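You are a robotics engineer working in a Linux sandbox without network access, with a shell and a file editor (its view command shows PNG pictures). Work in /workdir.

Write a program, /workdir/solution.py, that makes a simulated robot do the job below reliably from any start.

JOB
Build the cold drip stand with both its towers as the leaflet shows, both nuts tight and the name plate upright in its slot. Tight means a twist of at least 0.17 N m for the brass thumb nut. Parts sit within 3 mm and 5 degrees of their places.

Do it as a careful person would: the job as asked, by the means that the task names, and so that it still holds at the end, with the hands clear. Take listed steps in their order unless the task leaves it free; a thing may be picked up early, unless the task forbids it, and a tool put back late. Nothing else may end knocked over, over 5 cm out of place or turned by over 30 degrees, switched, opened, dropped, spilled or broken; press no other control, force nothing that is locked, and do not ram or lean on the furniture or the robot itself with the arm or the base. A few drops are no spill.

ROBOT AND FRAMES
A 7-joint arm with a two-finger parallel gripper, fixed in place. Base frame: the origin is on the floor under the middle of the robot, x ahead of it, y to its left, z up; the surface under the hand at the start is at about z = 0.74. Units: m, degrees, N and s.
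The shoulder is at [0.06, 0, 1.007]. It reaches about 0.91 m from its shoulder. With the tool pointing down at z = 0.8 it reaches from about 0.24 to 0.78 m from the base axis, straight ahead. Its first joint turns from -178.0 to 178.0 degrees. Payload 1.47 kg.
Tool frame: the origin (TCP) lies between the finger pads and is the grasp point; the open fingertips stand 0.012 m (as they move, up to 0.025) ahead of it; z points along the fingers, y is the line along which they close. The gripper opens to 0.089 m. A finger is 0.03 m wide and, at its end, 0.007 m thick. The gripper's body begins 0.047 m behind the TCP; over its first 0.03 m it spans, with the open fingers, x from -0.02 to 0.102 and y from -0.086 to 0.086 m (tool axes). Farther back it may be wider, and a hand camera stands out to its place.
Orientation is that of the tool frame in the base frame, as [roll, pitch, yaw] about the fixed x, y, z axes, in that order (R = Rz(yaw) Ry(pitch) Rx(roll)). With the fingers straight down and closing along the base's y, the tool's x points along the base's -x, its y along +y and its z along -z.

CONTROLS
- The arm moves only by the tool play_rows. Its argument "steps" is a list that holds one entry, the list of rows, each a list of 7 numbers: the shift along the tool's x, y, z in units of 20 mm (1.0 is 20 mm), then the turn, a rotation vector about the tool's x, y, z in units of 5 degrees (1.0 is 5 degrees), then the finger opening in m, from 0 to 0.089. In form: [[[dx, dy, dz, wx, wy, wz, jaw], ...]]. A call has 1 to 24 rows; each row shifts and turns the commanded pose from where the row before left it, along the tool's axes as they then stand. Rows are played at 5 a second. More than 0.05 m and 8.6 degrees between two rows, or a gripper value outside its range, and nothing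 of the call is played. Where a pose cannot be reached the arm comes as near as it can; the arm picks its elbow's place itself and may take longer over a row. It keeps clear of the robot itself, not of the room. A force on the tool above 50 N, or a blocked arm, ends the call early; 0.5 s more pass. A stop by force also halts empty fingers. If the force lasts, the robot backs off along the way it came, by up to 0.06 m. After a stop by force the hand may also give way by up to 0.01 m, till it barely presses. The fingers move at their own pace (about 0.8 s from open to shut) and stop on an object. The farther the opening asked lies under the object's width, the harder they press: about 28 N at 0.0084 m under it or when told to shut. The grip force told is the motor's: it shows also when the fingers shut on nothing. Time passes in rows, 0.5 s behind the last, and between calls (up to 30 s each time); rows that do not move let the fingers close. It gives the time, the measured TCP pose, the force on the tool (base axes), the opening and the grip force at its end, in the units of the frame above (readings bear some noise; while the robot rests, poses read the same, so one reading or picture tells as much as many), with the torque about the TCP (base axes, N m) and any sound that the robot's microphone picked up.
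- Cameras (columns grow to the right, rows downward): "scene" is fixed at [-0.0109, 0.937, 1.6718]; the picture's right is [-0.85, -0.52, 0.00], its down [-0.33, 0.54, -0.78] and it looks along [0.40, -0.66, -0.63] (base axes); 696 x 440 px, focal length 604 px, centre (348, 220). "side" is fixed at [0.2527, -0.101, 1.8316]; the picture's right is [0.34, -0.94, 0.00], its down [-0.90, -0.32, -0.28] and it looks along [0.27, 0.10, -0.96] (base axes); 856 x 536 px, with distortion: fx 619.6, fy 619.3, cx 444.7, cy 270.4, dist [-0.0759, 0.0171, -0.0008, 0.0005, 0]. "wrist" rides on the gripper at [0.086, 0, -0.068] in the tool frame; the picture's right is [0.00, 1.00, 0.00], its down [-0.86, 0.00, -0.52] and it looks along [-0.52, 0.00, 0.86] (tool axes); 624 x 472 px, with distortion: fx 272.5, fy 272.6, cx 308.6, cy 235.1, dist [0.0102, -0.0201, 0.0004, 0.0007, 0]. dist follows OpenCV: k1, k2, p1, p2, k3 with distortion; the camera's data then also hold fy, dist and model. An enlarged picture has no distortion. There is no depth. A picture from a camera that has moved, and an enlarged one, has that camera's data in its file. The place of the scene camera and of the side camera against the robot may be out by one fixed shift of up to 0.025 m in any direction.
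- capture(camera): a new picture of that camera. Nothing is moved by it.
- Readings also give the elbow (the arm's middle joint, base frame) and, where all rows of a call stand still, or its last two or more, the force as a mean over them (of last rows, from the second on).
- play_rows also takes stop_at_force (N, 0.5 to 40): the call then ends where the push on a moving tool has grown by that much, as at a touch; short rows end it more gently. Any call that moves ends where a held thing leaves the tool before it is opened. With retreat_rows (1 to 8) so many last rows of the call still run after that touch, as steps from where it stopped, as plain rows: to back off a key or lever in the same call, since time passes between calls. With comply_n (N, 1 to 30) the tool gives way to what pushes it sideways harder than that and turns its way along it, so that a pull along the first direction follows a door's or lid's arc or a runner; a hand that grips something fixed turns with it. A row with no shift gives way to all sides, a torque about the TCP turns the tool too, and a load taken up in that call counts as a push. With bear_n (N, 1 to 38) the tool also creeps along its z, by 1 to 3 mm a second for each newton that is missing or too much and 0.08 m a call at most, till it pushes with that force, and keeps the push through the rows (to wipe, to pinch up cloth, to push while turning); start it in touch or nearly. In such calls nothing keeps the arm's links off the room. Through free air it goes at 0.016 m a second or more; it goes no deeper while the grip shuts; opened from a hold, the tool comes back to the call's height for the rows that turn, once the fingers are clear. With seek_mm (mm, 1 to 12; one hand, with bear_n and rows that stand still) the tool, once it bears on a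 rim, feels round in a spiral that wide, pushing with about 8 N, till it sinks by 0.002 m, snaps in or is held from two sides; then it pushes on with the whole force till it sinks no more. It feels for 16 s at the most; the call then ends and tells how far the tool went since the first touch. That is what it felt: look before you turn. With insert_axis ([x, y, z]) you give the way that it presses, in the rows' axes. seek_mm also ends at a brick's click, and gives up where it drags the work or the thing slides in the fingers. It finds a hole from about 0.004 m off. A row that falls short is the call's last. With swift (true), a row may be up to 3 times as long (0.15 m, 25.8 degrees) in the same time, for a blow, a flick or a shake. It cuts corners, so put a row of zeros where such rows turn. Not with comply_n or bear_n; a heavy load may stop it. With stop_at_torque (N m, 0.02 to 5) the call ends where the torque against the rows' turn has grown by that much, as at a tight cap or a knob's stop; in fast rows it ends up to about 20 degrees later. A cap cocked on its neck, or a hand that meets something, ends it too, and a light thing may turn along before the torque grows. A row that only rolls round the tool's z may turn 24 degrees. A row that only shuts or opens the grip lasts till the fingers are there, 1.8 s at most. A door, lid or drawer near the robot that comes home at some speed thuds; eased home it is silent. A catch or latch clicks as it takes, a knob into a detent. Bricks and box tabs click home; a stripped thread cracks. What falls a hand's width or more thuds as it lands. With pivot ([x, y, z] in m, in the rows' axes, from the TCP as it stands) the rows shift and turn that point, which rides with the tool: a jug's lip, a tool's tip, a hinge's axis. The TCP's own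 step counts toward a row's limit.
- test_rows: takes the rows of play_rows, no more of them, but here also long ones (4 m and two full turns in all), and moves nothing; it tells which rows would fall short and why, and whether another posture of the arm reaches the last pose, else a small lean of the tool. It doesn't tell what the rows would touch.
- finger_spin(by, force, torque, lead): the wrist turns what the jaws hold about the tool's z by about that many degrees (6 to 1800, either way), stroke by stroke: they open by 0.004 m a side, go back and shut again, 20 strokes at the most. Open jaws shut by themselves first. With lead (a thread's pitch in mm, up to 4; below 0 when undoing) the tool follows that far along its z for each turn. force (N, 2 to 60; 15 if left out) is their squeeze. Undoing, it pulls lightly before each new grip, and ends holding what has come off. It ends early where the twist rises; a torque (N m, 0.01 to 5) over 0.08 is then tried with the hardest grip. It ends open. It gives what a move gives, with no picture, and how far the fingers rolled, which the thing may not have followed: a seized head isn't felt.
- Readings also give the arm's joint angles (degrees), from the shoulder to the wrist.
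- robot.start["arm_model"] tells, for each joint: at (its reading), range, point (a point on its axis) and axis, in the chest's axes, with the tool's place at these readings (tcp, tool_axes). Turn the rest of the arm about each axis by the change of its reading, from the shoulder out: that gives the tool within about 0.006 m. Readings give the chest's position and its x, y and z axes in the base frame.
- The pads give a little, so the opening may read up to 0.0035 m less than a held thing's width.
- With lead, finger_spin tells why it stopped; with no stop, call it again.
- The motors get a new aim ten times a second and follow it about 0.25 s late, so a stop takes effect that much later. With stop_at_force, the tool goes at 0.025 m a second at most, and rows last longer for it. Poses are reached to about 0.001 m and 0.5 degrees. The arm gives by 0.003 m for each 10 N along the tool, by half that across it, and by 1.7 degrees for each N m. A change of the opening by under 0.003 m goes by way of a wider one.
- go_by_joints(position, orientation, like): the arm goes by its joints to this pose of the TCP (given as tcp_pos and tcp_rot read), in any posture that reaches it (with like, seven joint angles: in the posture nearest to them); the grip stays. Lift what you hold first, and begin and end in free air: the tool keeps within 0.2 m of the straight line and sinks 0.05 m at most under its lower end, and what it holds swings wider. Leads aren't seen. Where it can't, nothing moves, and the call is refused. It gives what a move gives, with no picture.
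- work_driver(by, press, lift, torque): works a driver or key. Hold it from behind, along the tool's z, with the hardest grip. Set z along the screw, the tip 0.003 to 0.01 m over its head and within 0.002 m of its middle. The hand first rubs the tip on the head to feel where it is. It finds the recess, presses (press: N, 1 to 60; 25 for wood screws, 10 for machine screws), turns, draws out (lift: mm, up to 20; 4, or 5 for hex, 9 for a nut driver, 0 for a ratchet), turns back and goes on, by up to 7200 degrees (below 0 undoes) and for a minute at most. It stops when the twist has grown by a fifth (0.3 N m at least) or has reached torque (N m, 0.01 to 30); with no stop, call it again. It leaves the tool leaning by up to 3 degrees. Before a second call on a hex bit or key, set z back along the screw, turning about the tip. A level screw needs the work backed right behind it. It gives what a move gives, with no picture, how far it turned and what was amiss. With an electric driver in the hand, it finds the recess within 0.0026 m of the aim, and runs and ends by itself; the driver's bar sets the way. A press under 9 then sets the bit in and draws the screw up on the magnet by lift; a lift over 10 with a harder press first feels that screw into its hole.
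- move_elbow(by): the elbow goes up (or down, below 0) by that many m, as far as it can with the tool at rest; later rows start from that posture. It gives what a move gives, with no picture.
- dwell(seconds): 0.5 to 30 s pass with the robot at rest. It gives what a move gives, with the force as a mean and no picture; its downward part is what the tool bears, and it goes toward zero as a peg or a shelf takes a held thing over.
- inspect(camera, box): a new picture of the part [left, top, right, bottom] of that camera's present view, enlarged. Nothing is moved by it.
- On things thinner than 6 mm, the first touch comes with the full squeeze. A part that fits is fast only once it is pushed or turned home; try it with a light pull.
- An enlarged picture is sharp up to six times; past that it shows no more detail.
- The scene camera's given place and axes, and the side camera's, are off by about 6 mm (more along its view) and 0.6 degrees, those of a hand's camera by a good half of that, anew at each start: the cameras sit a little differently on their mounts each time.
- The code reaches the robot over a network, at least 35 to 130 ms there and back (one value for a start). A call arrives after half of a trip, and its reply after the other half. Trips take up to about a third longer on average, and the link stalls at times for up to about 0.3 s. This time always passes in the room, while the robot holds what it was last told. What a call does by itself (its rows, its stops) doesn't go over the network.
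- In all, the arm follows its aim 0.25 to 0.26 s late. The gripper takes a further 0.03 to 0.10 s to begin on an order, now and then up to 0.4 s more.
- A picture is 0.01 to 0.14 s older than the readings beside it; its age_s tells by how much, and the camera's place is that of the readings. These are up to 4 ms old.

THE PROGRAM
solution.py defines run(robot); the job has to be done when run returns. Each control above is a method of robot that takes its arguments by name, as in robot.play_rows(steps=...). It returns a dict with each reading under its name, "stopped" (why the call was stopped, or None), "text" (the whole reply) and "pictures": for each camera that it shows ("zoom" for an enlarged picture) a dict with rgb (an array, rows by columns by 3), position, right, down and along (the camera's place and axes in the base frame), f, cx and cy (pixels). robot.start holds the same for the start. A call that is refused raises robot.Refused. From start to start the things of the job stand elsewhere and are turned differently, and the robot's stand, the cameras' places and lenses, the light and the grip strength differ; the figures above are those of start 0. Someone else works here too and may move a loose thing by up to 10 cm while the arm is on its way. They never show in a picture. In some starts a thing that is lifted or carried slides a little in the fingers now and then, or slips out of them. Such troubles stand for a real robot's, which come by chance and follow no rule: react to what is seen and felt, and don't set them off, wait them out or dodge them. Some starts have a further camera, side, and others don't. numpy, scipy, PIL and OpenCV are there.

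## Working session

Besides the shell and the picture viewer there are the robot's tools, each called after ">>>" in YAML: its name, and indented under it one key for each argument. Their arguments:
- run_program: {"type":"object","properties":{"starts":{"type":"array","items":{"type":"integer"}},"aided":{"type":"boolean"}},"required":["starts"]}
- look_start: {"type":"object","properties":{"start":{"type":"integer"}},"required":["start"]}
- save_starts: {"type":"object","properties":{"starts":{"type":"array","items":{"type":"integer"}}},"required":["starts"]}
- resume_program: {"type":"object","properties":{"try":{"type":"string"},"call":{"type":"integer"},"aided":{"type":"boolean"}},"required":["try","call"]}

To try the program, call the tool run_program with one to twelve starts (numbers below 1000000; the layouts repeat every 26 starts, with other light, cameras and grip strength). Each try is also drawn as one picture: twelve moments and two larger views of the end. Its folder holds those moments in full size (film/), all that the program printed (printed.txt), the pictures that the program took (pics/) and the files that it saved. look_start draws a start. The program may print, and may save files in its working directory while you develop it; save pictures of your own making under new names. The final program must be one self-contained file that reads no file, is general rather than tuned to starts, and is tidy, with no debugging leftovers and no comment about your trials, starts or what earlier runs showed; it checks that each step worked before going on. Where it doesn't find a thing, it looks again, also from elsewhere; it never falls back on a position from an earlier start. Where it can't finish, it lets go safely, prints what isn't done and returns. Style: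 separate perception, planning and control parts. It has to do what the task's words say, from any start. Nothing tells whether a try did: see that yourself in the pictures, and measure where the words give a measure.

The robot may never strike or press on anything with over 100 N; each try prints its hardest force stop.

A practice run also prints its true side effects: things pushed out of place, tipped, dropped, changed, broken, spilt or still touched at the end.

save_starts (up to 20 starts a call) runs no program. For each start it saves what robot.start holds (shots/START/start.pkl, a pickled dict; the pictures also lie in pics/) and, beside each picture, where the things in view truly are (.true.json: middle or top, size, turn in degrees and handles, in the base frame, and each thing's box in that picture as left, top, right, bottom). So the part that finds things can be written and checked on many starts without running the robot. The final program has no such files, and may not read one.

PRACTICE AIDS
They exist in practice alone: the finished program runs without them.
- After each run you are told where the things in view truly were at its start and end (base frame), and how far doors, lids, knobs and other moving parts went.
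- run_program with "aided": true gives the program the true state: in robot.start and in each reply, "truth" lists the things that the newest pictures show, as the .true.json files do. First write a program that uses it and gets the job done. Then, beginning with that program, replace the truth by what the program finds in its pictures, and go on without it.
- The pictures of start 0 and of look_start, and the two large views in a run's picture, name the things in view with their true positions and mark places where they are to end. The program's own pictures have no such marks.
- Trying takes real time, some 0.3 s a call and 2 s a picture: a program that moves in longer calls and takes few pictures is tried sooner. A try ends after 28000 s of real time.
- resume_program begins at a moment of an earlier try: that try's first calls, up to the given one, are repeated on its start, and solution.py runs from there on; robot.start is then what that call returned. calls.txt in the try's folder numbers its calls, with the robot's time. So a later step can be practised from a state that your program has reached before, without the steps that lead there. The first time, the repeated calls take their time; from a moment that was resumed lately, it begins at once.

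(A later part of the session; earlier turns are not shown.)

```bash
cd /workdir; cat src/a_data.py
```

```text
"""Builds the cold drip stand in the order of its leaflet.

The hand camera surveys the table and is calibrated on the stand's base. Each part is then looked
at closely, picked from above, checked in the hand, lowered by touch and checked in its place.
Parts that can't be picked from above are first set down on a free spot.

Units are m, degrees, N and s. Poses are 4 x 4 matrices in the robot's base frame.
"""
from dataclasses import dataclass, field, replace
from functools import cached_property

import cv2
import numpy as np
from scipy import fft, ndimage
from scipy.optimize import least_squares
from scipy.spatial.transform import Rotation

# ======================================================================================
# Geometry
# ======================================================================================


def frame(position=(0, 0, 0), yaw=0.0, pitch=0.0, roll=0.0):
    pose = np.eye(4)
    pose[:3, :3] = Rotation.from_euler("xyz", [roll, pitch, yaw], degrees=True).as_matrix()
    pose[:3, 3] = position
    return pose


def shifted(pose, shift):
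    pose = pose.copy()
    pose[:3, 3] += shift
    return pose


def raised(pose, height):
    return shifted(pose, (0, 0, height))


def carried(pose, points):
    return np.asarray(points) @ pose[:3, :3].T + pose[:3, 3]


def yaw_of(pose):
    return np.degrees(np.arctan2(-pose[0, 1], pose[1, 1]))


def tilt_of(pose):
    return np.degrees(np.arccos(min(1.0, abs(pose[2, 2]))))


def wrapped(angle):
    return (angle + 180) % 360 - 180


def apart(a, b):
    """Level distance between two poses."""
    return np.linalg.norm(a[:2, 3] - b[:2, 3])


def spaced(low, high, step):
    return np.linspace(low, high, int(np.ceil(abs(high - low) / step - 1e-9)) + 1)


def lattice(*axes):
    return np.stack(np.meshgrid(*axes, indexing="ij"), -1).reshape(-1, len(axes))


def ring_points(radius, z, count=24, x=0.0):
    angles = np.linspace(0, 2 * np.pi, count, endpoint=False)
    return np.stack([x + radius * np.cos(angles), radius * np.sin(angles), np.full(count, z)], 1)


# An outline is an array of edge samples, each [point, tangent, facing]. A sample shows only to a
# camera on the side that it faces.
UP = np.array([0.0, 0.0, 1.0])


def circle(radius, z, x=0.0, on_wall=False):
    count = int(np.clip(radius * 2400, 16, 64))
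    outward = ring_points(1.0, 0.0, count)
    facing = outward if on_wall else np.tile(UP, (count, 1))
    return np.stack([ring_points(radius, z, count, x), np.cross(UP, outward), facing], 1)


def rectangle(half_length, front, back, z, step):
    corners = np.array([[-half_length, front, z], [half_length, front, z],
                        [half_length, back, z], [-half_length, back, z]])
    samples = []
    for start, end in zip(corners, np.roll(corners, -1, 0)):
        length = np.linalg.norm(end - start)
        for share in np.linspace(0, 1, max(8, int(length / step)))[1:-1]:
            samples.append([start + share * (end - start), (end - start) / length, UP])
    return np.array(samples)


def outline(*pieces):
    return np.concatenate(pieces)


# ======================================================================================
# The kit
# ======================================================================================

TABLE_Z = 0.74
TOWER_X, ROD_X, SLOT_Y = 0.043, 0.108, -0.055
TOWERS, RODS = ((-TOWER_X, 0), (TOWER_X, 0)), ((-ROD_X, 0), (ROD_X, 0))
BASE_TOP, BASE_MIDDLE_Y, ROD_TOP = 0.024, -0.012, 0.147
LEAFLET_HALF_WIDTH, LEAFLET_TOP, LEAFLET_DEPTH = 0.21, (0.14, 0.27), 0.21


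@dataclass(frozen=True, eq=False)
class Kind:
    """A kind of part. Its frame lies in the middle of its foot, with x along it if it is long."""
    name: str
    size: tuple         # length, breadth, height
    top: np.ndarray     # the level edges that are searched for, all at one height
    more: np.ndarray    # further edges that help to fit its pose
    colours: tuple      # (points, red, blue, light): log ratios against the table's colour
    width: float = 0    # between the finger pads
    bite: float = 0     # how far the fingertips reach under its top
    deep_bite: float = 0  # the same where it is only moved on the table
    seats: tuple = ()   # x, y in the stand's frame: x along the stand, y toward its back
    entry: float = 0    # height over the table of what it has to go into or onto
    seat: float = 0     # height of its foot over the table when it sits

    @property
    def height(self):
        return self.size[2]

    @property
    def is_round(self):
        return self.size[0] == self.size[1]

    @property
    def edges(self):
        return outline(self.top, self.more)

    @cached_property
    def surface(self):
        """Points on the top and the sides of the cylinder or box around it."""
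        length, breadth, height = self.size
        heights = spaced(0, height, 0.008)
        if self.is_round:
            rings = [(length / 2, z) for z in heights] + [(r, height) for r in spaced(0, length / 2, 0.008)[:-1]]
            return np.concatenate([ring_points(r, z, int(r * 800) + 1) for r, z in rings])
        points = lattice(spaced(-length / 2, length / 2, 0.008), spaced(-breadth / 2, breadth / 2, 0.008), heights)
        return points[(np.abs(points) > np.array([length / 2, breadth / 2, height]) - 1e-6).any(1)]


def band(inner, outer, z):
    return np.concatenate([ring_points(r, z, 16) for r in np.linspace(inner, outer, 3)])


def strips(half_length, ys, z):
    return lattice(np.linspace(-half_length, half_length, 16), ys, [z])


BASE = Kind(
    "base", (0.260, 0.115, BASE_TOP),
    outline(*[circle(r, 0.032, x) for r in (0.030, 0.032) for x in (-TOWER_X, TOWER_X)]),
    outline(rectangle(0.130, -0.0695, 0.0453, BASE_TOP, 0.004),
            rectangle(0.039, -0.064, -0.046, 0.0335, 0.004)),
    ((strips(0.12, (-0.039, 0.039), BASE_TOP), 0.38, -0.04, -0.57),))
PLATE = Kind(
    "name plate", (0.072, 0.010, 0.031),
    rectangle(0.036, -0.005, 0.005, 0.031, 0.002), np.zeros((0, 3, 3)),
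    ((strips(0.03, (-0.002, 0, 0.002), 0.031), 0.17, 0.0, 0.39),),
    width=0.010, bite=0.016, deep_bite=0.025, seats=((0, SLOT_Y),), entry=0.034, seat=BASE_TOP)
CARAFE = Kind(
    "carafe", (0.056, 0.056, 0.075),
    circle(0.023, 0.075), outline(circle(0.0205, 0.075), circle(0.0275, 0.0005)),
    ((band(0.003, 0.015, 0.075), 0.23, -0.15, -0.32), (band(0.020, 0.022, 0.075), 0.30, -0.18, -0.38)),
    width=0.056, bite=0.034, deep_bite=0.048, seats=TOWERS, entry=0.032, seat=BASE_TOP)
COLUMN = Kind(
    "column", (0.028, 0.028, 0.096),
    outline(circle(0.0137, 0.096), circle(0.005, 0.096)), circle(0.0138, 0.0005, on_wall=True),
    ((band(0.008, 0.012, 0.096), 0.41, -0.17, -0.25),),
    width=0.027, bite=0.022, deep_bite=0.034, seats=RODS, entry=ROD_TOP, seat=BASE_TOP)
SHELF = Kind(
    "shelf", (0.260, 0.058, 0.012),
    outline(*[circle(0.0206, 0.012, x) for x in (-TOWER_X, TOWER_X)],
            *[circle(0.0048, 0.012, x) for x in (-ROD_X, ROD_X)],
            rectangle(0.130, -0.029, 0.029, 0.012, 0.005)), np.zeros((0, 3, 3)),
    ((strips(0.12, (-0.025, 0.025), 0.012), 0.39, -0.04, -0.38),),
    width=0.058, bite=0.009, deep_bite=0.009, seats=((0, 0),), entry=ROD_TOP, seat=0.120)
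NUT = Kind(
    "thumb nut", (0.024, 0.024, 0.016),
    outline(circle(0.0112, 0.016), circle(0.003, 0.016)), np.zeros((0, 3, 3)),
    ((band(0.005, 0.009, 0.016), 0.32, -0.70, -0.05),),
    width=0.024, bite=0.012, deep_bite=0.013, seats=RODS, entry=ROD_TOP, seat=0.132)
GLASS = Kind(
    "brew glass", (0.056, 0.056, 0.068),
    circle(0.0282, 0.068), outline(circle(0.0282, 0.0645), circle(0.028, 0.020, on_wall=True)),
    ((band(0.003, 0.020, 0.068), 0.04, 0.04, -0.09),),
    width=0.056, bite=0.026, deep_bite=0.040, seats=TOWERS, entry=0.132, seat=0.112)
BASKET = Kind(
    "filter basket", (0.056, 0.056, 0.044),
    outline(circle(0.028, 0.044), circle(0.0223, 0.044)), circle(0.028, 0.036, on_wall=True),
    ((band(0.024, 0.0265, 0.044), 0.13, 0.12, 0.20), (band(0.003, 0.018, 0.044), 0.13, 0.12, -0.79)),
    width=0.056, bite=0.0075, deep_bite=0.024, seats=TOWERS, entry=0.180, seat=0.144)
DISC = Kind(
    "spreader disc", (0.041, 0.041, 0.017),
    circle(0.0204, 0.003), circle(0.006, 0.017),
    ((band(0.009, 0.018, 0.003), 0.15, 0.08, 0.37),),
    width=0.013, bite=0.007, deep_bite=0.012, seats=TOWERS, entry=0.188, seat=0.168)
VALVE = Kind(
    "drip valve", (0.056, 0.056, 0.029),
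    outline(circle(0.0275, 0.029), circle(0.0198, 0.029)), circle(0.0282, 0.0155, on_wall=True),
    ((band(0.022, 0.026, 0.029), 0.14, 0.12, -0.70), (band(0.003, 0.016, 0.029), 0.15, 0.12, -0.90)),
    width=0.056, bite=0.016, deep_bite=0.024, seats=TOWERS, entry=0.188, seat=0.1805)
TANK = Kind(
    "water tank", (0.056, 0.056, 0.058),
    circle(0.028, 0.058), outline(circle(0.0252, 0.057), circle(0.028, 0.009, on_wall=True)),
    ((band(0.003, 0.026, 0.058), -0.07, 0.16, -0.23),),
    width=0.056, bite=0.026, deep_bite=0.040, seats=TOWERS, entry=0.2095, seat=0.202)
LID = Kind(
    "tank lid", (0.056, 0.056, 0.024),
    circle(0.0275, 0.012), outline(circle(0.0065, 0.024), circle(0.0279, 0.007, on_wall=True)),
    ((band(0.003, 0.025, 0.012), 0.38, -0.04, -0.62),),
    width=0.016, bite=0.009, deep_bite=0.010, seats=TOWERS, entry=0.260, seat=0.253)
LEAFLET_ORDER = (PLATE, CARAFE, COLUMN, SHELF, NUT, GLASS, BASKET, DISC, VALVE, TANK, LID)


@dataclass(eq=False)
class Part:
    kind: Kind
    pose: np.ndarray

    def gap_to(self, points):
        """Level distance of points from the part's footprint, below zero inside it."""
        local = np.abs(carried(np.linalg.inv(self.pose), points)[..., :2])
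        if self.kind.is_round:
            return np.linalg.norm(local, axis=-1) - self.kind.size[0] / 2
        outside = local - np.array(self.kind.size[:2]) / 2
        return np.linalg.norm(np.maximum(outside, 0), axis=-1) + np.minimum(outside.max(-1), 0)


@dataclass
class Scene:
    """What is known of the table. The frames of table, stand and leaflet have y away from the robot."""
    table: np.ndarray
    table_size: tuple
    stand: np.ndarray = None
    leaflet: np.ndarray = None
    loose: list = field(default_factory=list)
    built: list = field(default_factory=list)   # (kind, seat) of what sits on the stand

    def seat_pose(self, kind, seat):
        return self.stand @ frame((*seat, kind.seat))

    def base(self):
        return Part(BASE, self.stand @ frame((0, BASE_MIDDLE_Y, 0)))

    def fixed_parts(self):
        return [self.base()] + [Part(kind, self.seat_pose(kind, seat)) for kind, seat in self.built]

    def without(self, *parts):
        return replace(self, loose=[part for part in self.loose if part not in parts])

    def on_table(self, points, margin=0.0):
        local = carried(np.linalg.inv(self.table), points)[..., :2]
        return (np.abs(local) <= np.array(self.table_size) / 2 - margin).all(-1)


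# ======================================================================================
# The robot
# ======================================================================================

SHOULDER = np.array([0.06, 0.0, 1.007])
UPPER_ARM, FOREARM, FOREARM_KINK = 0.2977, 0.3512, np.radians(12.75)
WRIST_BACK, WRIST_ASIDE = 0.247, 0.076
WIDEST = 0.089
PAD_HALF_WIDTH = 0.015
CAMERA_AT = np.array([0.086, 0.0, -0.0685])
CAMERA_AXES = np.array([[0, 1, 0], [-0.8558, 0, -0.5173], [-0.5173, 0, 0.8558]]).T


def tool_pose(position, yaw, lean=0.0):
    """Fingers down, the camera on the side of the yaw, and the fingers swung that way by the lean."""
    return frame(position, yaw, -lean, 180)


def fingertip(opening):
    """How far the fingertips stand ahead of the TCP."""
    return np.sqrt(0.055 ** 2 - (opening / 2 - 0.009) ** 2) - 0.030


def finger_boxes(opening):
    """One finger, as boxes [low corner, high corner] in the tool frame. The other is its mirror."""
    tip, y = fingertip(opening), opening / 2
    return np.array([
        [[-0.015, y, tip - 0.045], [0.015, y + 0.007, tip]],
        [[-0.010, y, tip - 0.048], [0.010, y + 0.014, tip - 0.008]],
        [[-0.015, y, tip - 0.060], [0.015, y + 0.029, tip - 0.036]],
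        [[-0.012, y, -0.095], [0.012, y + 0.048, -0.030 - 0.35 * opening]]])


PALM_BOXES = np.array([
    [[-0.024, -0.052, -0.080], [0.030, 0.052, -0.047]],
    [[-0.040, -0.052, -0.170], [0.040, 0.052, -0.075]],
    [[-0.058, -0.019, -0.138], [-0.030, 0.019, -0.090]],
    [[0.030, -0.020, -0.110], [0.115, 0.020, -0.058]]])


def box_corners(box):
    return lattice(*box.T)
```

```bash
cd /workdir; cat src/b_perception.py
```

```text
# ======================================================================================
# Perception
# ======================================================================================

MAP_STEP = 0.00125
FAINT_EDGE = 0.02       # a slope of the log colour, per pixel, that counts as half an edge


def log_colours(rgb):
    return np.log(rgb.astype(np.float32) + 12)


def greenness(colours):
    return colours[..., 1] - (colours[..., 0] + colours[..., 2]) / 2


def sample(image, pixels):
    flat = pixels.reshape(-1, 2).astype(np.float32)
    grid = np.resize(flat, (len(flat) // 1024 + 1, 1024, 2))
    values = cv2.remap(image, grid, None, cv2.INTER_LINEAR, borderMode=cv2.BORDER_CONSTANT)
    return values.reshape(-1, *image.shape[2:])[:len(flat)].reshape(pixels.shape[:-1] + image.shape[2:])


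def edge_field(colours):
    """Per pixel a vector at twice the angle of the colour's slope, 0 to 1 long with its strength."""
    dx, dy = cv2.Sobel(colours, -1, 1, 0, scale=1 / 8), cv2.Sobel(colours, -1, 0, 1, scale=1 / 8)
    xx, yy, xy = (np.einsum("ijk,ijk->ij", a, b) for a, b in ((dx, dx), (dy, dy), (dx, dy)))
    return np.dstack([xx - yy, 2 * xy]) / (xx + yy + FAINT_EDGE ** 2)[..., None]


@dataclass
class Mount:
    """How the hand camera differs from its data: shift, turn (radians) and focal length (share)."""
    error: np.ndarray = field(default_factory=lambda: np.zeros(7))


class View:
    """An undistorted picture of the hand camera."""

    def __init__(self, picture, tool, opening, mount):
        self.tool, self.mount = tool, mount
        self.axes = np.stack([picture["right"], picture["down"], picture["along"]], 1)
        self.focal, self.centre = picture["f"], np.array([picture["cx"], picture["cy"]]) - 0.5
        self.colours = cv2.GaussianBlur(log_colours(picture["rgb"]), (0, 0), 0.7)
        self.edges = edge_field(self.colours)
        self.free = np.ones(self.colours.shape[:2], np.float32)
        self.free[:3] = self.free[-3:] = self.free[:, :3] = self.free[:, -3:] = 0
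        for box in finger_boxes(opening):
            for side in (1, -1):
                corners = self.project(carried(tool, box_corners(box) * (1, side, 1)))
                cv2.fillConvexPoly(self.free, cv2.convexHull(corners.round().astype(np.int32)), 0)
        green = (greenness(self.colours) > 0.07) & (self.free > 0)
        self.table_colour = np.median(self.colours[green if green.any() else ~green], 0)

    def camera(self):
        error = self.mount.error
        position = self.tool[:3, 3] + self.axes @ (CAMERA_AT @ CAMERA_AXES + error[:3])
        return position, self.axes @ Rotation.from_rotvec(error[3:6]).as_matrix(), self.focal * (1 + error[6])

    def project(self, points):
        position, axes, focal = self.camera()
        local = (points - position) @ axes
        return local[..., :2] / np.maximum(local[..., 2:], 1e-3) * focal + self.centre

    def trace(self, edges, pose, shifts=0.0):
        """Pixels, normals in the picture, and visibility of an outline at a pose."""
        points = carried(pose, edges[:, 0]) + shifts
        tangents, facing = edges[:, 1] @ pose[:3, :3].T, edges[:, 2] @ pose[:3, :3].T
        pixels = self.project(points)
        along = self.project(points + 1e-4 * tangents) - pixels
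        normals = along[..., ::-1] * (1, -1) / (np.linalg.norm(along, axis=-1, keepdims=True) + 1e-9)
        faced = ((self.camera()[0] - points) * facing).sum(-1) > 0.01
        return pixels, normals, faced & (sample(self.free, pixels) > 0.99)

    def hide_leaflet(self, leaflet):
        position, axes, focal = self.camera()
        rows, columns = self.free.shape
        pixels = lattice(np.arange(rows), np.arange(columns))[:, ::-1]
        rays = np.c_[(pixels - self.centre) / focal, np.ones(len(pixels))] @ axes.T @ leaflet[:3, :3]
        origin = carried(np.linalg.inv(leaflet), position)
        for slope in (np.array([0, *LEAFLET_TOP]), np.array([0, LEAFLET_DEPTH, 0])):
            normal, length = np.cross((1, 0, 0), slope), np.linalg.norm(slope)
            distance = -(origin @ normal) / (rays @ normal + 1e-12)
            hits = origin + distance[:, None] * rays
            covered = ((distance > 0) & (np.abs(hits[:, 0]) < LEAFLET_HALF_WIDTH + 0.006)
                       & (np.abs(hits @ slope / length - length / 2) < length / 2 + 0.006))
            self.free[covered.reshape(rows, columns)] = 0


def find_table(picture):
    """The table's frame and size, from the green area in a fixed camera's picture."""
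    points = lattice(spaced(-0.5, 1.4, 0.005), spaced(-1.25, 1.25, 0.005), [TABLE_Z])
    local = (points - picture["position"]) @ np.stack([picture["right"], picture["down"], picture["along"]], 1)
    pixels = local[:, :2] / np.maximum(local[:, 2:], 1e-3) * picture["f"] + (picture["cx"], picture["cy"])
    green = greenness(sample(log_colours(picture["rgb"]), pixels)).reshape(381, -1) > 0.075
    labels, _ = ndimage.label(ndimage.binary_opening(green, np.ones((3, 3))))
    largest = labels.ravel() == 1 + np.bincount(labels.ravel(), minlength=2)[1:].argmax()
    centre, size, yaw = cv2.minAreaRect(points[largest, :2].astype(np.float32))
    yaw += 90 * (size[0] < size[1])
    return facing_robot(frame((*centre, TABLE_Z), yaw)), (max(size), min(size))


def facing_robot(pose):
    """The pose, turned by half a turn if its y points toward the robot."""
    return pose if pose[:2, 1] @ (pose[:2, 3] - SHOULDER[:2]) > 0 else pose @ frame(yaw=180)


class TableMap:
    """The views of an area of the table, redrawn from straight above at any height."""

    def __init__(self, views, origin, size):
        self.views, self.origin = views, origin
        self.xs, self.ys = (np.arange(-extent / 2, extent / 2, MAP_STEP) for extent in size)

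    def layers(self, height):
        points = carried(self.origin, lattice(self.xs, self.ys, [height])).astype(np.float32)
        for view in self.views:
            pixels = view.project(points).astype(np.float32).reshape(len(self.xs), -1, 2)
            colours, free = (cv2.remap(image, pixels, None, cv2.INTER_LINEAR) for image in (view.colours, view.free))
            yield view, colours, cv2.erode(free, np.ones((3, 3))) > 0.99

    def edges(self, height):
        total, count = 0, 0.5
        for _, colours, free in self.layers(height):
            total, count = total + edge_field(colours) * free[..., None], count + free
        return (-total[..., 0] + 1j * total[..., 1]) / count

    def matches(self, image, points, weights_at, yaws, count):
        """The best poses for weighted points on the image."""
        shape = [fft.next_fast_len(n + int(np.abs(points).max() / MAP_STEP) + 8) for n in image.shape]
        image = ndimage.gaussian_filter(image.astype(np.complex64), 0.6)
        spectrum = fft.fft2(image, shape)
        best, best_yaw = np.full(image.shape, -np.inf), np.zeros(image.shape)
        for yaw in yaws:
            cells = np.round(carried(frame(yaw=yaw), points)[:, :2] / MAP_STEP).astype(int)
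            kernel = np.zeros(shape, np.complex64)
            np.add.at(kernel, tuple(cells.T), weights_at(yaw))
            score = fft.ifft2(spectrum * fft.fft2(kernel).conj()).real[:image.shape[0], :image.shape[1]]
            best_yaw[score > best] = yaw
            best = np.maximum(best, score)
        peaks = np.argwhere((best == ndimage.maximum_filter(best, 11)) & (best > 1e-3))
        peaks = peaks[np.argsort(-best[tuple(peaks.T)])[:count]]
        return [self.origin @ frame((self.xs[i], self.ys[j], 0), best_yaw[i, j]) for i, j in peaks]

    def candidates(self, kind, count):
        points, tangents = kind.top[:, 0], kind.top[:, 1]
        doubled = -(tangents[:, 0] + 1j * tangents[:, 1]) ** 2 / len(points)
        step = np.degrees(2 * MAP_STEP / np.abs(points[:, 0]).mean())
        yaws = [0] if kind.is_round else np.arange(0, 180, step)
        return self.matches(self.edges(points[0, 2]), points,
                            lambda yaw: doubled * np.exp(2j * np.radians(yaw)), yaws, count)

    def leaflet(self):
        """The leaflet's frame, in the middle of its lower edge: paper behind it, none before or beside."""
        paper, seen = 1.0, False
        for view, colours, free in self.layers(0.0):
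            covered = greenness(colours) < 0.6 * greenness(view.table_colour)
            paper, seen = paper * (covered | ~free), seen | free
        points = lattice(spaced(-0.24, 0.24, 0.004) + 0.002, spaced(-0.03, 0.03, 0.004), [0])
        inside = (np.abs(points[:, 0]) < LEAFLET_HALF_WIDTH) & (points[:, 1] > 0)
        found = self.matches(paper * seen, points, lambda _: 2.0 * inside - 1, spaced(-30, 30, 1.5), 1)
        return found[0] if found else None


def agreement(views, edges, pose, shifts=np.zeros((1, 3))):
    """How well the pictures show an outline at a pose, up to 1, for each shift of the pose."""
    total, count = 0, 0
    for view in views:
        pixels, normals, shown = view.trace(edges, pose, shifts[:, None])
        vectors = sample(view.edges, pixels)
        x, y = normals[..., 0], normals[..., 1]
        total += ((vectors[..., 0] * (x * x - y * y) + vectors[..., 1] * 2 * x * y) * shown).sum(1)
        count += shown.sum(1)
    return total / np.maximum(count, 0.4 * len(edges))


def colour_of(views, points, pose):
    """Red, blue and light of the points against the table, as log ratios; None if they don't show."""
    found = []
    for view in views:
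        pixels = view.project(carried(pose, points))
        shown = sample(view.free, pixels) > 0.99
        if shown.mean() > 0.3:
            found.append(sample(view.colours, pixels)[shown] - view.table_colour)
    if not found:
        return None
    red, green, blue = np.concatenate(found).T
    return np.median([red - green, blue - green, green], 1)


def colour_misfit(views, kind, pose):
    """How far the colours at a pose are from those of the kind; about 1 is usual for the right kind."""
    misfits = []
    for points, red, blue, light in kind.colours:
        seen = colour_of(views, points, pose)
        hue_spread = 0.03 + 0.2 * np.hypot(red, blue)
        misfits.append(9.0 if seen is None else
                       np.linalg.norm((seen - (red, blue, light)) / (hue_spread, hue_spread, 0.3)))
    return np.mean(misfits)


def refine(views, edges, arrange, spread, reaches):
    """Fits the values that arrange turns into a pose, so that the outline lies on edges in the views.

    The values start at zero, and spread tells how far they are expected to stray from it.
    """
    def nearest_edges(view, pose, reach):
        pixels, normals, shown = view.trace(edges, pose)
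        scale = view.focal / np.linalg.norm(pose[:3, 3] - view.camera()[0])
        offsets = spaced(-1, 1, 0.04) * max(2.0, reach * scale)
        line = pixels[:, None] + normals[:, None] * offsets[:, None]
        step = 0.6 * normals[:, None]
        slope = np.linalg.norm(sample(view.colours, line + step) - sample(view.colours, line - step), axis=2)
        strength = np.sqrt(slope) * (1 - 0.5 * (offsets / offsets[-1]) ** 2)
        peak = (slope >= np.roll(slope, 1, 1)) & (slope > np.roll(slope, -1, 1))
        peak[:, [0, -1]] = False
        pick = np.arange(len(edges)), (strength * peak).argmax(1)
        keep = shown & peak[pick] & (slope[pick] > FAINT_EDGE)
        return edges[keep, 0], line[pick][keep], normals[keep] / max(1.0, reach * scale / 4)

    values = np.zeros(len(spread))
    for reach in reaches:
        targets = [nearest_edges(view, arrange(values * spread), reach) for view in views]

        def misfit(trial):
            pose = arrange(trial * spread)
            errors = np.concatenate([((view.project(carried(pose, points)) - pixels) * normals).sum(1)
                                     for view, (points, pixels, normals) in zip(views, targets)])
            return np.r_[np.arcsinh(2 * errors) / 2, trial]

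        values = least_squares(misfit, values, x_scale="jac", max_nfev=12).x
    return arrange(values * spread)


def settle_on_table(views, kind, pose, search):
    """The best pose of an upright part within the search distance of a pose."""
    steps = spaced(-search, search, 0.0007)
    shifts = lattice(steps, steps, [0])
    pose = shifted(pose, shifts[agreement(views, kind.edges, pose, shifts).argmax()])
    return refine(views, kind.edges, lambda v: pose @ frame((v[0], v[1], 0), v[2] * (not kind.is_round)),
                  (0.003, 0.003, 3), (0.001, 0.0007) if kind.is_round else (0.003, 0.002, 0.001, 0.0007))


def calibrate(views, mount, stand):
    """Fits the camera's mount and the stand's pose together, and gives the latter."""
    before = mount.error.copy()

    def arrange(values):
        mount.error = before + values[3:]
        return stand @ frame((*values[:2], 0), values[2])

    spread = (0.01, 0.01, 3, 0.003, 0.003, 0.01, 0.006, 0.006, 0.006, 0.002)
    return refine(views, BASE.edges, arrange, spread, (0.008, 0.006, 0.004, 0.003, 0.002, 0.0015, 0.001, 0.001))


def rated(views, kind, pose):
    """A rough pose improved a little, and how much it looks like a part of the kind, up to 1."""
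    steps = spaced(-0.0015, 0.0015, 0.00075)
    shifts = lattice(steps, steps, [0])
    scores = agreement(views, kind.edges, pose, shifts)
    pose = shifted(pose, shifts[scores.argmax()])
    return scores.max() - 0.04 * max(0.0, colour_misfit(views, kind, pose) ** 2 - 1), pose


def find_stand(table_map):
    found = [rated(table_map.views, BASE, pose @ frame(yaw=turn))
             for pose in table_map.candidates(BASE, 3) for turn in (0, 180)]
    score, pose = max(found, key=lambda item: item[0], default=(0, None))
    return pose if score > 0.4 else None


def find_parts(table_map, scene, wanted):
    """The upright loose parts on the table; wanted is a list of kinds, one for each part."""
    found = []
    for kind in set(wanted):
        for pose in table_map.candidates(kind, 24):
            if scene.base().gap_to(pose[:3, 3]) > 0:
                found.append((*rated(table_map.views, kind, pose), kind))
    parts = []
    for score, pose, kind in sorted(found, key=lambda item: -item[0]):
        room_left = all(part.gap_to(carried(pose, kind.surface)).min() > -0.004 for part in parts)
        if score > 0.4 and room_left and sum(part.kind is kind for part in parts) < wanted.count(kind):
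            parts.append(Part(kind, pose))
    return parts


def locate(view, part):
    """The exact pose of a part in a close view, or None if it isn't about where it was."""
    pose = settle_on_table([view], part.kind, part.pose, 0.008)
    score, misfit = agreement([view], part.kind.edges, pose)[0], colour_misfit([view], part.kind, pose)
    print('    locate', part.kind.name, (pose[:2, 3] * 1000).round(1), 'shift %.1f score %.2f colour %.1f' % (apart(pose, part.pose) * 1000, score, misfit))  # DEV
    return pose if score > 0.35 and misfit < 4 else None


def hold_in(view, kind, hold):
    """The pose of a held part in the tool frame: the given one, unless the view shows that it slid."""
    pivot = frame((0, 0, fingertip(kind.width) - kind.bite / 2))

    def moved(x, z, pitch):
        return view.tool @ pivot @ frame((x, 0, z), pitch=pitch) @ np.linalg.inv(pivot) @ hold

    def best_of(xs, zs, pitches):
        offsets = lattice(xs, [0], zs)
        scores = np.array([agreement([view], kind.edges, moved(0, 0, pitch), offsets @ view.tool[:3, :3].T)
                           for pitch in pitches])
        i, j = np.unravel_index(scores.argmax(), scores.shape)
        return scores[i, j], np.array([offsets[j, 0], offsets[j, 2], pitches[i]])

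    still_score, still = best_of(spaced(-0.0012, 0.0012, 0.0002), [0], [0])
    slid_score, slid = best_of(spaced(-0.008, 0.008, 0.0005), spaced(-0.004, kind.bite, 0.0005), spaced(-15, 15, 2.5))
    print('    hold still %.2f' % still_score, (still * (1000, 1000, 1)).round(1), 'slid %.2f' % slid_score, (slid * (1000, 1000, 1)).round(1))  # DEV
    if slid_score < still_score + 0.15:
        return np.linalg.inv(view.tool) @ moved(*still)
    pose = refine([view], kind.edges, lambda v: moved(*(slid + v)), (0.002, 0.002, 3), (0.0007, 0.0005))
    return np.linalg.inv(view.tool) @ pose


def seat_error(view, kind, seat):
    """How far a part is from its seat, as a shift and a tilt; None if it isn't seen near there."""
    steps = spaced(-0.003, 0.003, 0.0005)
    shifts = lattice(steps, steps, spaced(-0.001, 0.001, 0.001))
    rough = shifted(seat, shifts[agreement([view], kind.edges, seat, shifts).argmax()])
    pivot = frame((0, 0, kind.height))
    pose = refine([view], kind.edges, lambda v: rough @ pivot @ frame(v[:3], *v[3:]) @ np.linalg.inv(pivot),
                  (0.002, 0.002, 0.001, 0.01 if kind.is_round else 2, 1, 1), (0.0007, 0.0005))
    score = agreement([view], kind.edges, pose)[0]
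    print('    seat', kind.name, ((np.linalg.inv(seat) @ pose)[:3, 3] * 1000).round(1), 'tilt %.1f score %.2f' % (tilt_of(pose), score))  # DEV
    if score < 0.35:
        return None
    middle = [(0, 0, kind.height / 2)]
    return np.linalg.norm(carried(pose, middle) - carried(seat, middle)), tilt_of(pose)
```

```bash
cd /workdir; cat src/c_planning.py; cat dev/lib.py
```

```text
# ======================================================================================
# Planning
# ======================================================================================

FINGER_PLAY = 0.016     # by how much the fingers open wider than a part
LOOK_AHEAD = 0.040      # from the TCP down to a part's top when it is looked at
GRASP_GAP, TRAVEL_GAP = 0.005, 0.020
NEAREST, FARTHEST = 0.16, UPPER_ARM + FOREARM - 0.010
LEAFLET_SURFACE = np.array([(x, *(share * np.array(LEAFLET_TOP)))
                            for x in spaced(-LEAFLET_HALF_WIDTH, LEAFLET_HALF_WIDTH, 0.012)
                            for share in spaced(0, 1, 0.04)])


def polar(pose):
    """Distance and bearing of the tool from the shoulder, its yaw against that bearing, and its lean."""
    x, y = pose[:2, 3] - SHOULDER[:2]
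    bearing = np.degrees(np.arctan2(y, x))
    yaw = np.degrees(np.arctan2(pose[1, 1], pose[0, 1])) + 90
    return np.array([np.hypot(x, y), bearing, wrapped(yaw - bearing), np.degrees(np.arctan2(pose[2, 0], -pose[2, 2]))])


def from_polar(distance, bearing, twist, lean, z):
    x, y = SHOULDER[:2] + distance * np.array([np.cos(np.radians(bearing)), np.sin(np.radians(bearing))])
    return tool_pose((x, y, z), bearing + twist, lean)


def arm_joints(tool):
    """Flange, wrist and elbow for a pose of the tool, with the elbow straight up."""
    axis = tool[:3, 2]
    flange = tool[:3, 3] - WRIST_BACK * axis
    wrist, forearm = flange, (flange - SHOULDER) * (1, 1, 0)
    for _ in range(3):
        aside = forearm - (forearm @ axis) * axis
        wrist = flange - WRIST_ASIDE * aside / np.linalg.norm(aside)
        span = wrist - SHOULDER
        level, length = np.hypot(*span[:2]), np.linalg.norm(span)
        outward = np.array([span[0], span[1], 0]) / level
        bend = np.arccos(np.clip((UPPER_ARM ** 2 + length ** 2 - FOREARM ** 2) / (2 * UPPER_ARM * length), -1, 1))
        rise = np.arctan2(span[2], level) + bend
        elbow = SHOULDER + UPPER_ARM * (np.cos(rise) * outward + np.sin(rise) * UP)
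        slope = np.arctan2(wrist[2] - elbow[2], (wrist - elbow) @ outward) - FOREARM_KINK
        forearm = np.cos(slope) * outward + np.sin(slope) * UP
    return flange, wrist, elbow


def in_reach(tool):
    wrist = arm_joints(tool)[1]
    return np.linalg.norm(wrist - SHOULDER) < FARTHEST and np.linalg.norm((wrist - SHOULDER)[:2]) > NEAREST - WRIST_ASIDE


@dataclass
class Hand:
    """The fingers' opening and, if they hold one, the part's kind and its pose in the tool frame."""
    opening: float
    kind: Kind = None
    hold: np.ndarray = None


class Room:
    """All that the arm has to keep clear of, as points."""

    def __init__(self, scene):
        rods = np.concatenate([lattice([x], [y], spaced(0, ROD_TOP, 0.006)) for x, y in RODS])
        self.points = np.concatenate(
            [carried(scene.leaflet, LEAFLET_SURFACE), carried(scene.stand, rods)]
            + [carried(part.pose, part.kind.surface) for part in scene.fixed_parts() + scene.loose]
        ).astype(np.float32)

    def gap(self, tool, hand):
        """The least distance of hand, arm and held part from the room, less what each must keep extra."""
        local = (self.points - tool[:3, 3].astype(np.float32)) @ tool[:3, :3].astype(np.float32)
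        local = local[(np.abs(local) < (0.18, 0.14, 0.22)).all(1)]
        mirrored = np.abs(local) * (0, 1, 0) + local * (1, 0, 1)
        gaps = [self.box_gap(mirrored, finger_boxes(hand.opening)), self.box_gap(mirrored, PALM_BOXES) - 0.004]
        if hand.kind is not None and len(local):
            z = carried(np.linalg.inv(hand.hold), local)[:, 2]
            level = np.maximum(Part(hand.kind, hand.hold).gap_to(local), 0)
            gaps.append(np.hypot(level, np.maximum(0, np.maximum(-z, z - hand.kind.height))).min())
        flange, wrist, elbow = arm_joints(tool)
        high = self.points[self.points[:, 2] > min(wrist[2], tool[2, 3] - 0.17 * tool[2, 2]) - 0.1]
        for start, end, radius in ((tool[:3, 3] - 0.17 * tool[:3, 2], flange, 0.050), (flange, wrist, 0.060),
                                   (wrist, elbow, 0.065)):
            share = np.clip((high - start) @ (end - start) / np.sum((end - start) ** 2), 0, 1)
            gaps.append(np.linalg.norm(high - start - share[:, None] * (end - start), axis=1).min(initial=1) - radius)
        return min(gaps)

    @staticmethod
    def box_gap(points, boxes):
        outside = np.maximum(np.maximum(boxes[:, 0] - points[:, None], points[:, None] - boxes[:, 1]), 0)
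        return np.sqrt(np.einsum("ijk,ijk->ij", outside, outside).min(initial=1))

    def shaft_gap(self, tool, hand, height, least):
        """The least gap on the way straight down to a pose; the search ends once it is under least."""
        gap = np.inf
        for rise in spaced(0, height, 0.03):
            pose = raised(tool, rise)
            gap = min(gap, self.gap(pose, hand) if in_reach(pose) else -1)
            if gap < least:
                break
        return gap


@dataclass
class Grasp:
    yaw: float
    lean: float
    width: float
    bite: float

    @property
    def opening(self):
        return min(WIDEST, self.width + FINGER_PLAY)

    def tool(self, part):
        """With a lean, the part's axis passes toward the pads' lower corner."""
        pose, lean = tool_pose((0, 0, 0), self.yaw, self.lean), np.radians(self.lean)
        tip = fingertip(self.width)
        on_axis = carried(pose, (-PAD_HALF_WIDTH * np.clip(self.lean / 50, -1, 1), 0, tip))
        drop = tip * np.cos(lean) + PAD_HALF_WIDTH * abs(np.sin(lean))
        return shifted(pose, part.pose[:3, 3] + (-on_axis[0], -on_axis[1], part.kind.height - self.bite + drop))

    def look_rise(self):
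        return self.bite + LOOK_AHEAD - fingertip(self.width)


def upright_grasps(part):
    kind, bearing = part.kind, polar(part.pose)[1]
    yaws = bearing + spaced(-160, 160, 10) if kind.is_round else yaw_of(part.pose) + np.array([0, 180])
    return [Grasp(yaw, 0, kind.width, kind.bite) for yaw in yaws if abs(wrapped(yaw - bearing)) <= 160]


def leaning_grasps(part):
    """Grasps that only serve to move a part on the table. A long part turns into line as it is gripped."""
    kind, bearing = part.kind, polar(part.pose)[1]
    if kind.is_round:
        ways = [(bearing + twist, kind.width) for twist in spaced(-150, 150, 15)]
    else:
        sides = [(0, kind.width), (180, kind.width), (90, kind.size[0]), (270, kind.size[0])]
        ways = [(yaw_of(part.pose) + turn, width) for turn, width in sides if width < WIDEST - 0.012]
    return [Grasp(yaw, lean, width, kind.deep_bite) for lean in (0, 10, -10, 20, -20, 30, -30, 38, 44, 50, 55)
            for yaw, width in ways if abs(wrapped(yaw - bearing)) <= (160 if lean <= 38 else 30)]


def best_grasp(scene, part, grasps, twist=0.0):
    """The grasp with most room, least lean and least turning of the wrist; None if none is clear."""
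    room, best, least_cost = Room(scene.without(part)), None, np.inf
    for grasp in grasps:
        tool = grasp.tool(part)
        cost = abs(grasp.lean) / 15 + abs(polar(tool)[2] - twist) / 120
        if cost < least_cost:
            gap = room.shaft_gap(tool, Hand(grasp.opening), grasp.look_rise() + 0.02, GRASP_GAP)
            cost += 200 * max(0.0, 0.022 - gap)
            if gap >= GRASP_GAP and cost < least_cost:
                best, least_cost = grasp, cost
    return best


def scene_at_turn(scene, kind):
    """The scene as it will be when the second part of a kind is fetched."""
    earlier = LEAFLET_ORDER[:LEAFLET_ORDER.index(kind)]
    built = [(other, seat) for other in earlier for seat in other.seats]
    built += [(kind, seat) for seat in kind.seats if len(kind.seats) > 1]
    return replace(scene, built=built, loose=[part for part in scene.loose if part.kind not in earlier])


def will_be_shut_in(scene, part):
    """Whether the growing stand will stand in the way of picking the part up."""
    if scene.base().gap_to(part.pose[:3, 3]) > 0.22 and polar(part.pose)[0] < polar(scene.stand)[0]:
        return False
    later = scene_at_turn(scene, part.kind)
    if best_grasp(later, part, upright_grasps(part)) is not None:
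        return False
    bare = replace(later, built=[])
    now, then = (best_grasp(state, part, leaning_grasps(part)) for state in (bare, later))
    return now is not None and (then is None or then != now)


def free_spot(scene, part, grasp):
    """The tool pose at which a part can be set down so that it can be picked from above in its turn."""
    others, tool = scene.without(part), grasp.tool(part)
    hand = Hand(grasp.opening, part.kind, np.linalg.inv(tool) @ part.pose)
    half = np.array(scene.table_size) / 2
    spots = carried(scene.table, lattice(spaced(-half[0], half[0], 0.02), spaced(-half[1], half[1], 0.02), [0]))
    distances = np.linalg.norm(spots[:, :2] - SHOULDER[:2], axis=1)
    space = np.min([other.gap_to(spots) for other in others.loose + [scene.base()]], 0) - part.kind.size[0] / 2
    usable = scene.on_table(spots, part.kind.size[0] / 2 + 0.04) & (distances > 0.28) & (distances < 0.68) & (space > 0.02)
    costs = np.linalg.norm(spots - part.pose[:3, 3], axis=1) + 6 * np.maximum(0, 0.055 - space)
    room, later = Room(others), scene_at_turn(others, part.kind)
    for spot in spots[usable][np.argsort(costs[usable])]:
        turn = polar(frame(spot))[1] - polar(part.pose)[1]
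        moved = Part(part.kind, frame(spot, yaw_of(part.pose) + turn))
        release = moved.pose @ np.linalg.inv(hand.hold)
        if (room.shaft_gap(release, hand, 0.09, 0.012) >= 0.012
                and all(best_grasp(state, moved, upright_grasps(moved)) for state in (later, others))):
            return release
    return None


def blocker_of(scene, part):
    """A neighbour that can be moved and without which the part can be gripped, or None."""
    for other in sorted(scene.without(part).loose, key=lambda other: apart(other.pose, part.pose))[:8]:
        if (best_grasp(scene.without(other), part, leaning_grasps(part))
                and best_grasp(scene, other, leaning_grasps(other))):
            return other
    return None


def route(room, start, goal, hand, floor):
    """Legs of poses from start to goal: up, round the shoulder over all that is in the way, and down.

    Between the first leg and the last the TCP stays above the floor. Without a room, that is all.
    """
    first, last = polar(start), polar(goal)
    change = np.abs(last - first)
    level = np.hypot(change[0], np.radians(change[1]) * max(first[0], last[0]))
    count = int(max(level / 0.025, (change[1] + change[2]) / 8, change[3] / 4)) + 2
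    stations = np.linspace(first, last, count)
    needed = np.full(count, max(floor, min(start[2, 3], goal[2, 3])))
    needed[0], needed[-1] = max(needed[0], start[2, 3]), max(needed[-1], goal[2, 3])
    cleared = {}

    def pose_at(index, z):
        distance, *rest = stations[index]
        while distance > 0.4 and not in_reach(from_polar(distance, *rest, z)):
            distance -= 0.004
        return from_polar(distance, *rest, z)

    def is_clear(index, z):
        if (index, z) not in cleared:
            cleared[index, z] = room is None or room.gap(pose_at(index, z), hand) >= TRAVEL_GAP
        return cleared[index, z]

    for _ in range(60):
        heights = ndimage.maximum_filter1d(needed, 3)
        heights = np.minimum(np.maximum.accumulate(heights), np.maximum.accumulate(heights[::-1])[::-1])
        heights = (heights - 0.03 * np.abs(np.arange(count)[:, None] - np.arange(count))).max(1)
        low = np.array([not is_clear(index, z) for index, z in enumerate(heights)])
        if not low.any():
            poses = [pose_at(index, z) for index, z in enumerate(heights)]
            return [start, poses[0]], poses, [poses[-1], goal]
        needed[low] = heights[low] + 0.01
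    return None


def survey_poses(scene, offset):
    """Poses from which the hand camera sees the whole table, shifted along it by the offset."""
    length = scene.table_size[0]
    along = np.array([-1, -1 / 3, 1 / 3, 1]) * length / 3 + offset
    spots = [(x, -0.18) for x in along] + [(x, 0.08) for x in along[::-1]]
    poses = []
    for spot in spots:
        distance, bearing = polar(scene.table @ frame((*spot, 0)))[:2]
        reachable = np.clip(distance, 0.42, 0.76)
        lean = 15 + np.degrees(np.arctan2(distance - reachable, 0.43))
        poses.append(from_polar(reachable, bearing, 0, lean, TABLE_Z + 0.43) @ frame(-CAMERA_AT))
    return poses
import glob,pickle,json,time,sys
exec(''.join(open(f).read() for f in sorted(glob.glob('/workdir/src/[a-e]_*.py'))))
np.set_printoptions(suppress=True,precision=2,linewidth=190)
def mkview(s,mount):
    r=s['tcp_rot']; return View(s,frame(s['tcp_pos'],r[2],r[1],r[0]),s.get('width',.089),mount)
NAMES=dict(carafe=CARAFE,column=COLUMN,glass=GLASS,basket=BASKET,disc=DISC,valve=VALVE,tank=TANK,lid=LID)
def truth(st): return [(NAMES[t['name'].split()[-1]],frame((*t['centre'][:2],.74))) for t in json.load(open(f'/workdir/shots/{st%26}/pics/000_side.true.json'))['things']]
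def start(st): return pickle.load(open(f'/workdir/shots/{st}/start.pkl','rb'))
def draw(view,rgb,items,scale=1):
    im=cv2.resize(rgb,None,fx=scale,fy=scale,interpolation=cv2.INTER_CUBIC) if scale!=1 else rgb.copy()
    for edges,pose,col in items:
        px,_,sh=view.trace(edges,pose)
        for u in px[sh]: cv2.circle(im,tuple(np.int32(((u+.5)*scale-.5)*16)),14,col,-1,cv2.LINE_AA,4)
    return im
def sheet(ims,cols,name='a',w=None):
    w=w or ims[0].shape[1]; h=int(w*ims[0].shape[0]/ims[0].shape[1]); ims=[cv2.resize(i,(w,h),interpolation=cv2.INTER_AREA) for i in ims]
    ims+=[ims[0]*0]*(-len(ims)%cols)
    cv2.imwrite(f'/workdir/pics/{name}.png',np.vstack([np.hstack(ims[i:i+cols]) for i in range(0,len(ims),cols)])[...,::-1])
```

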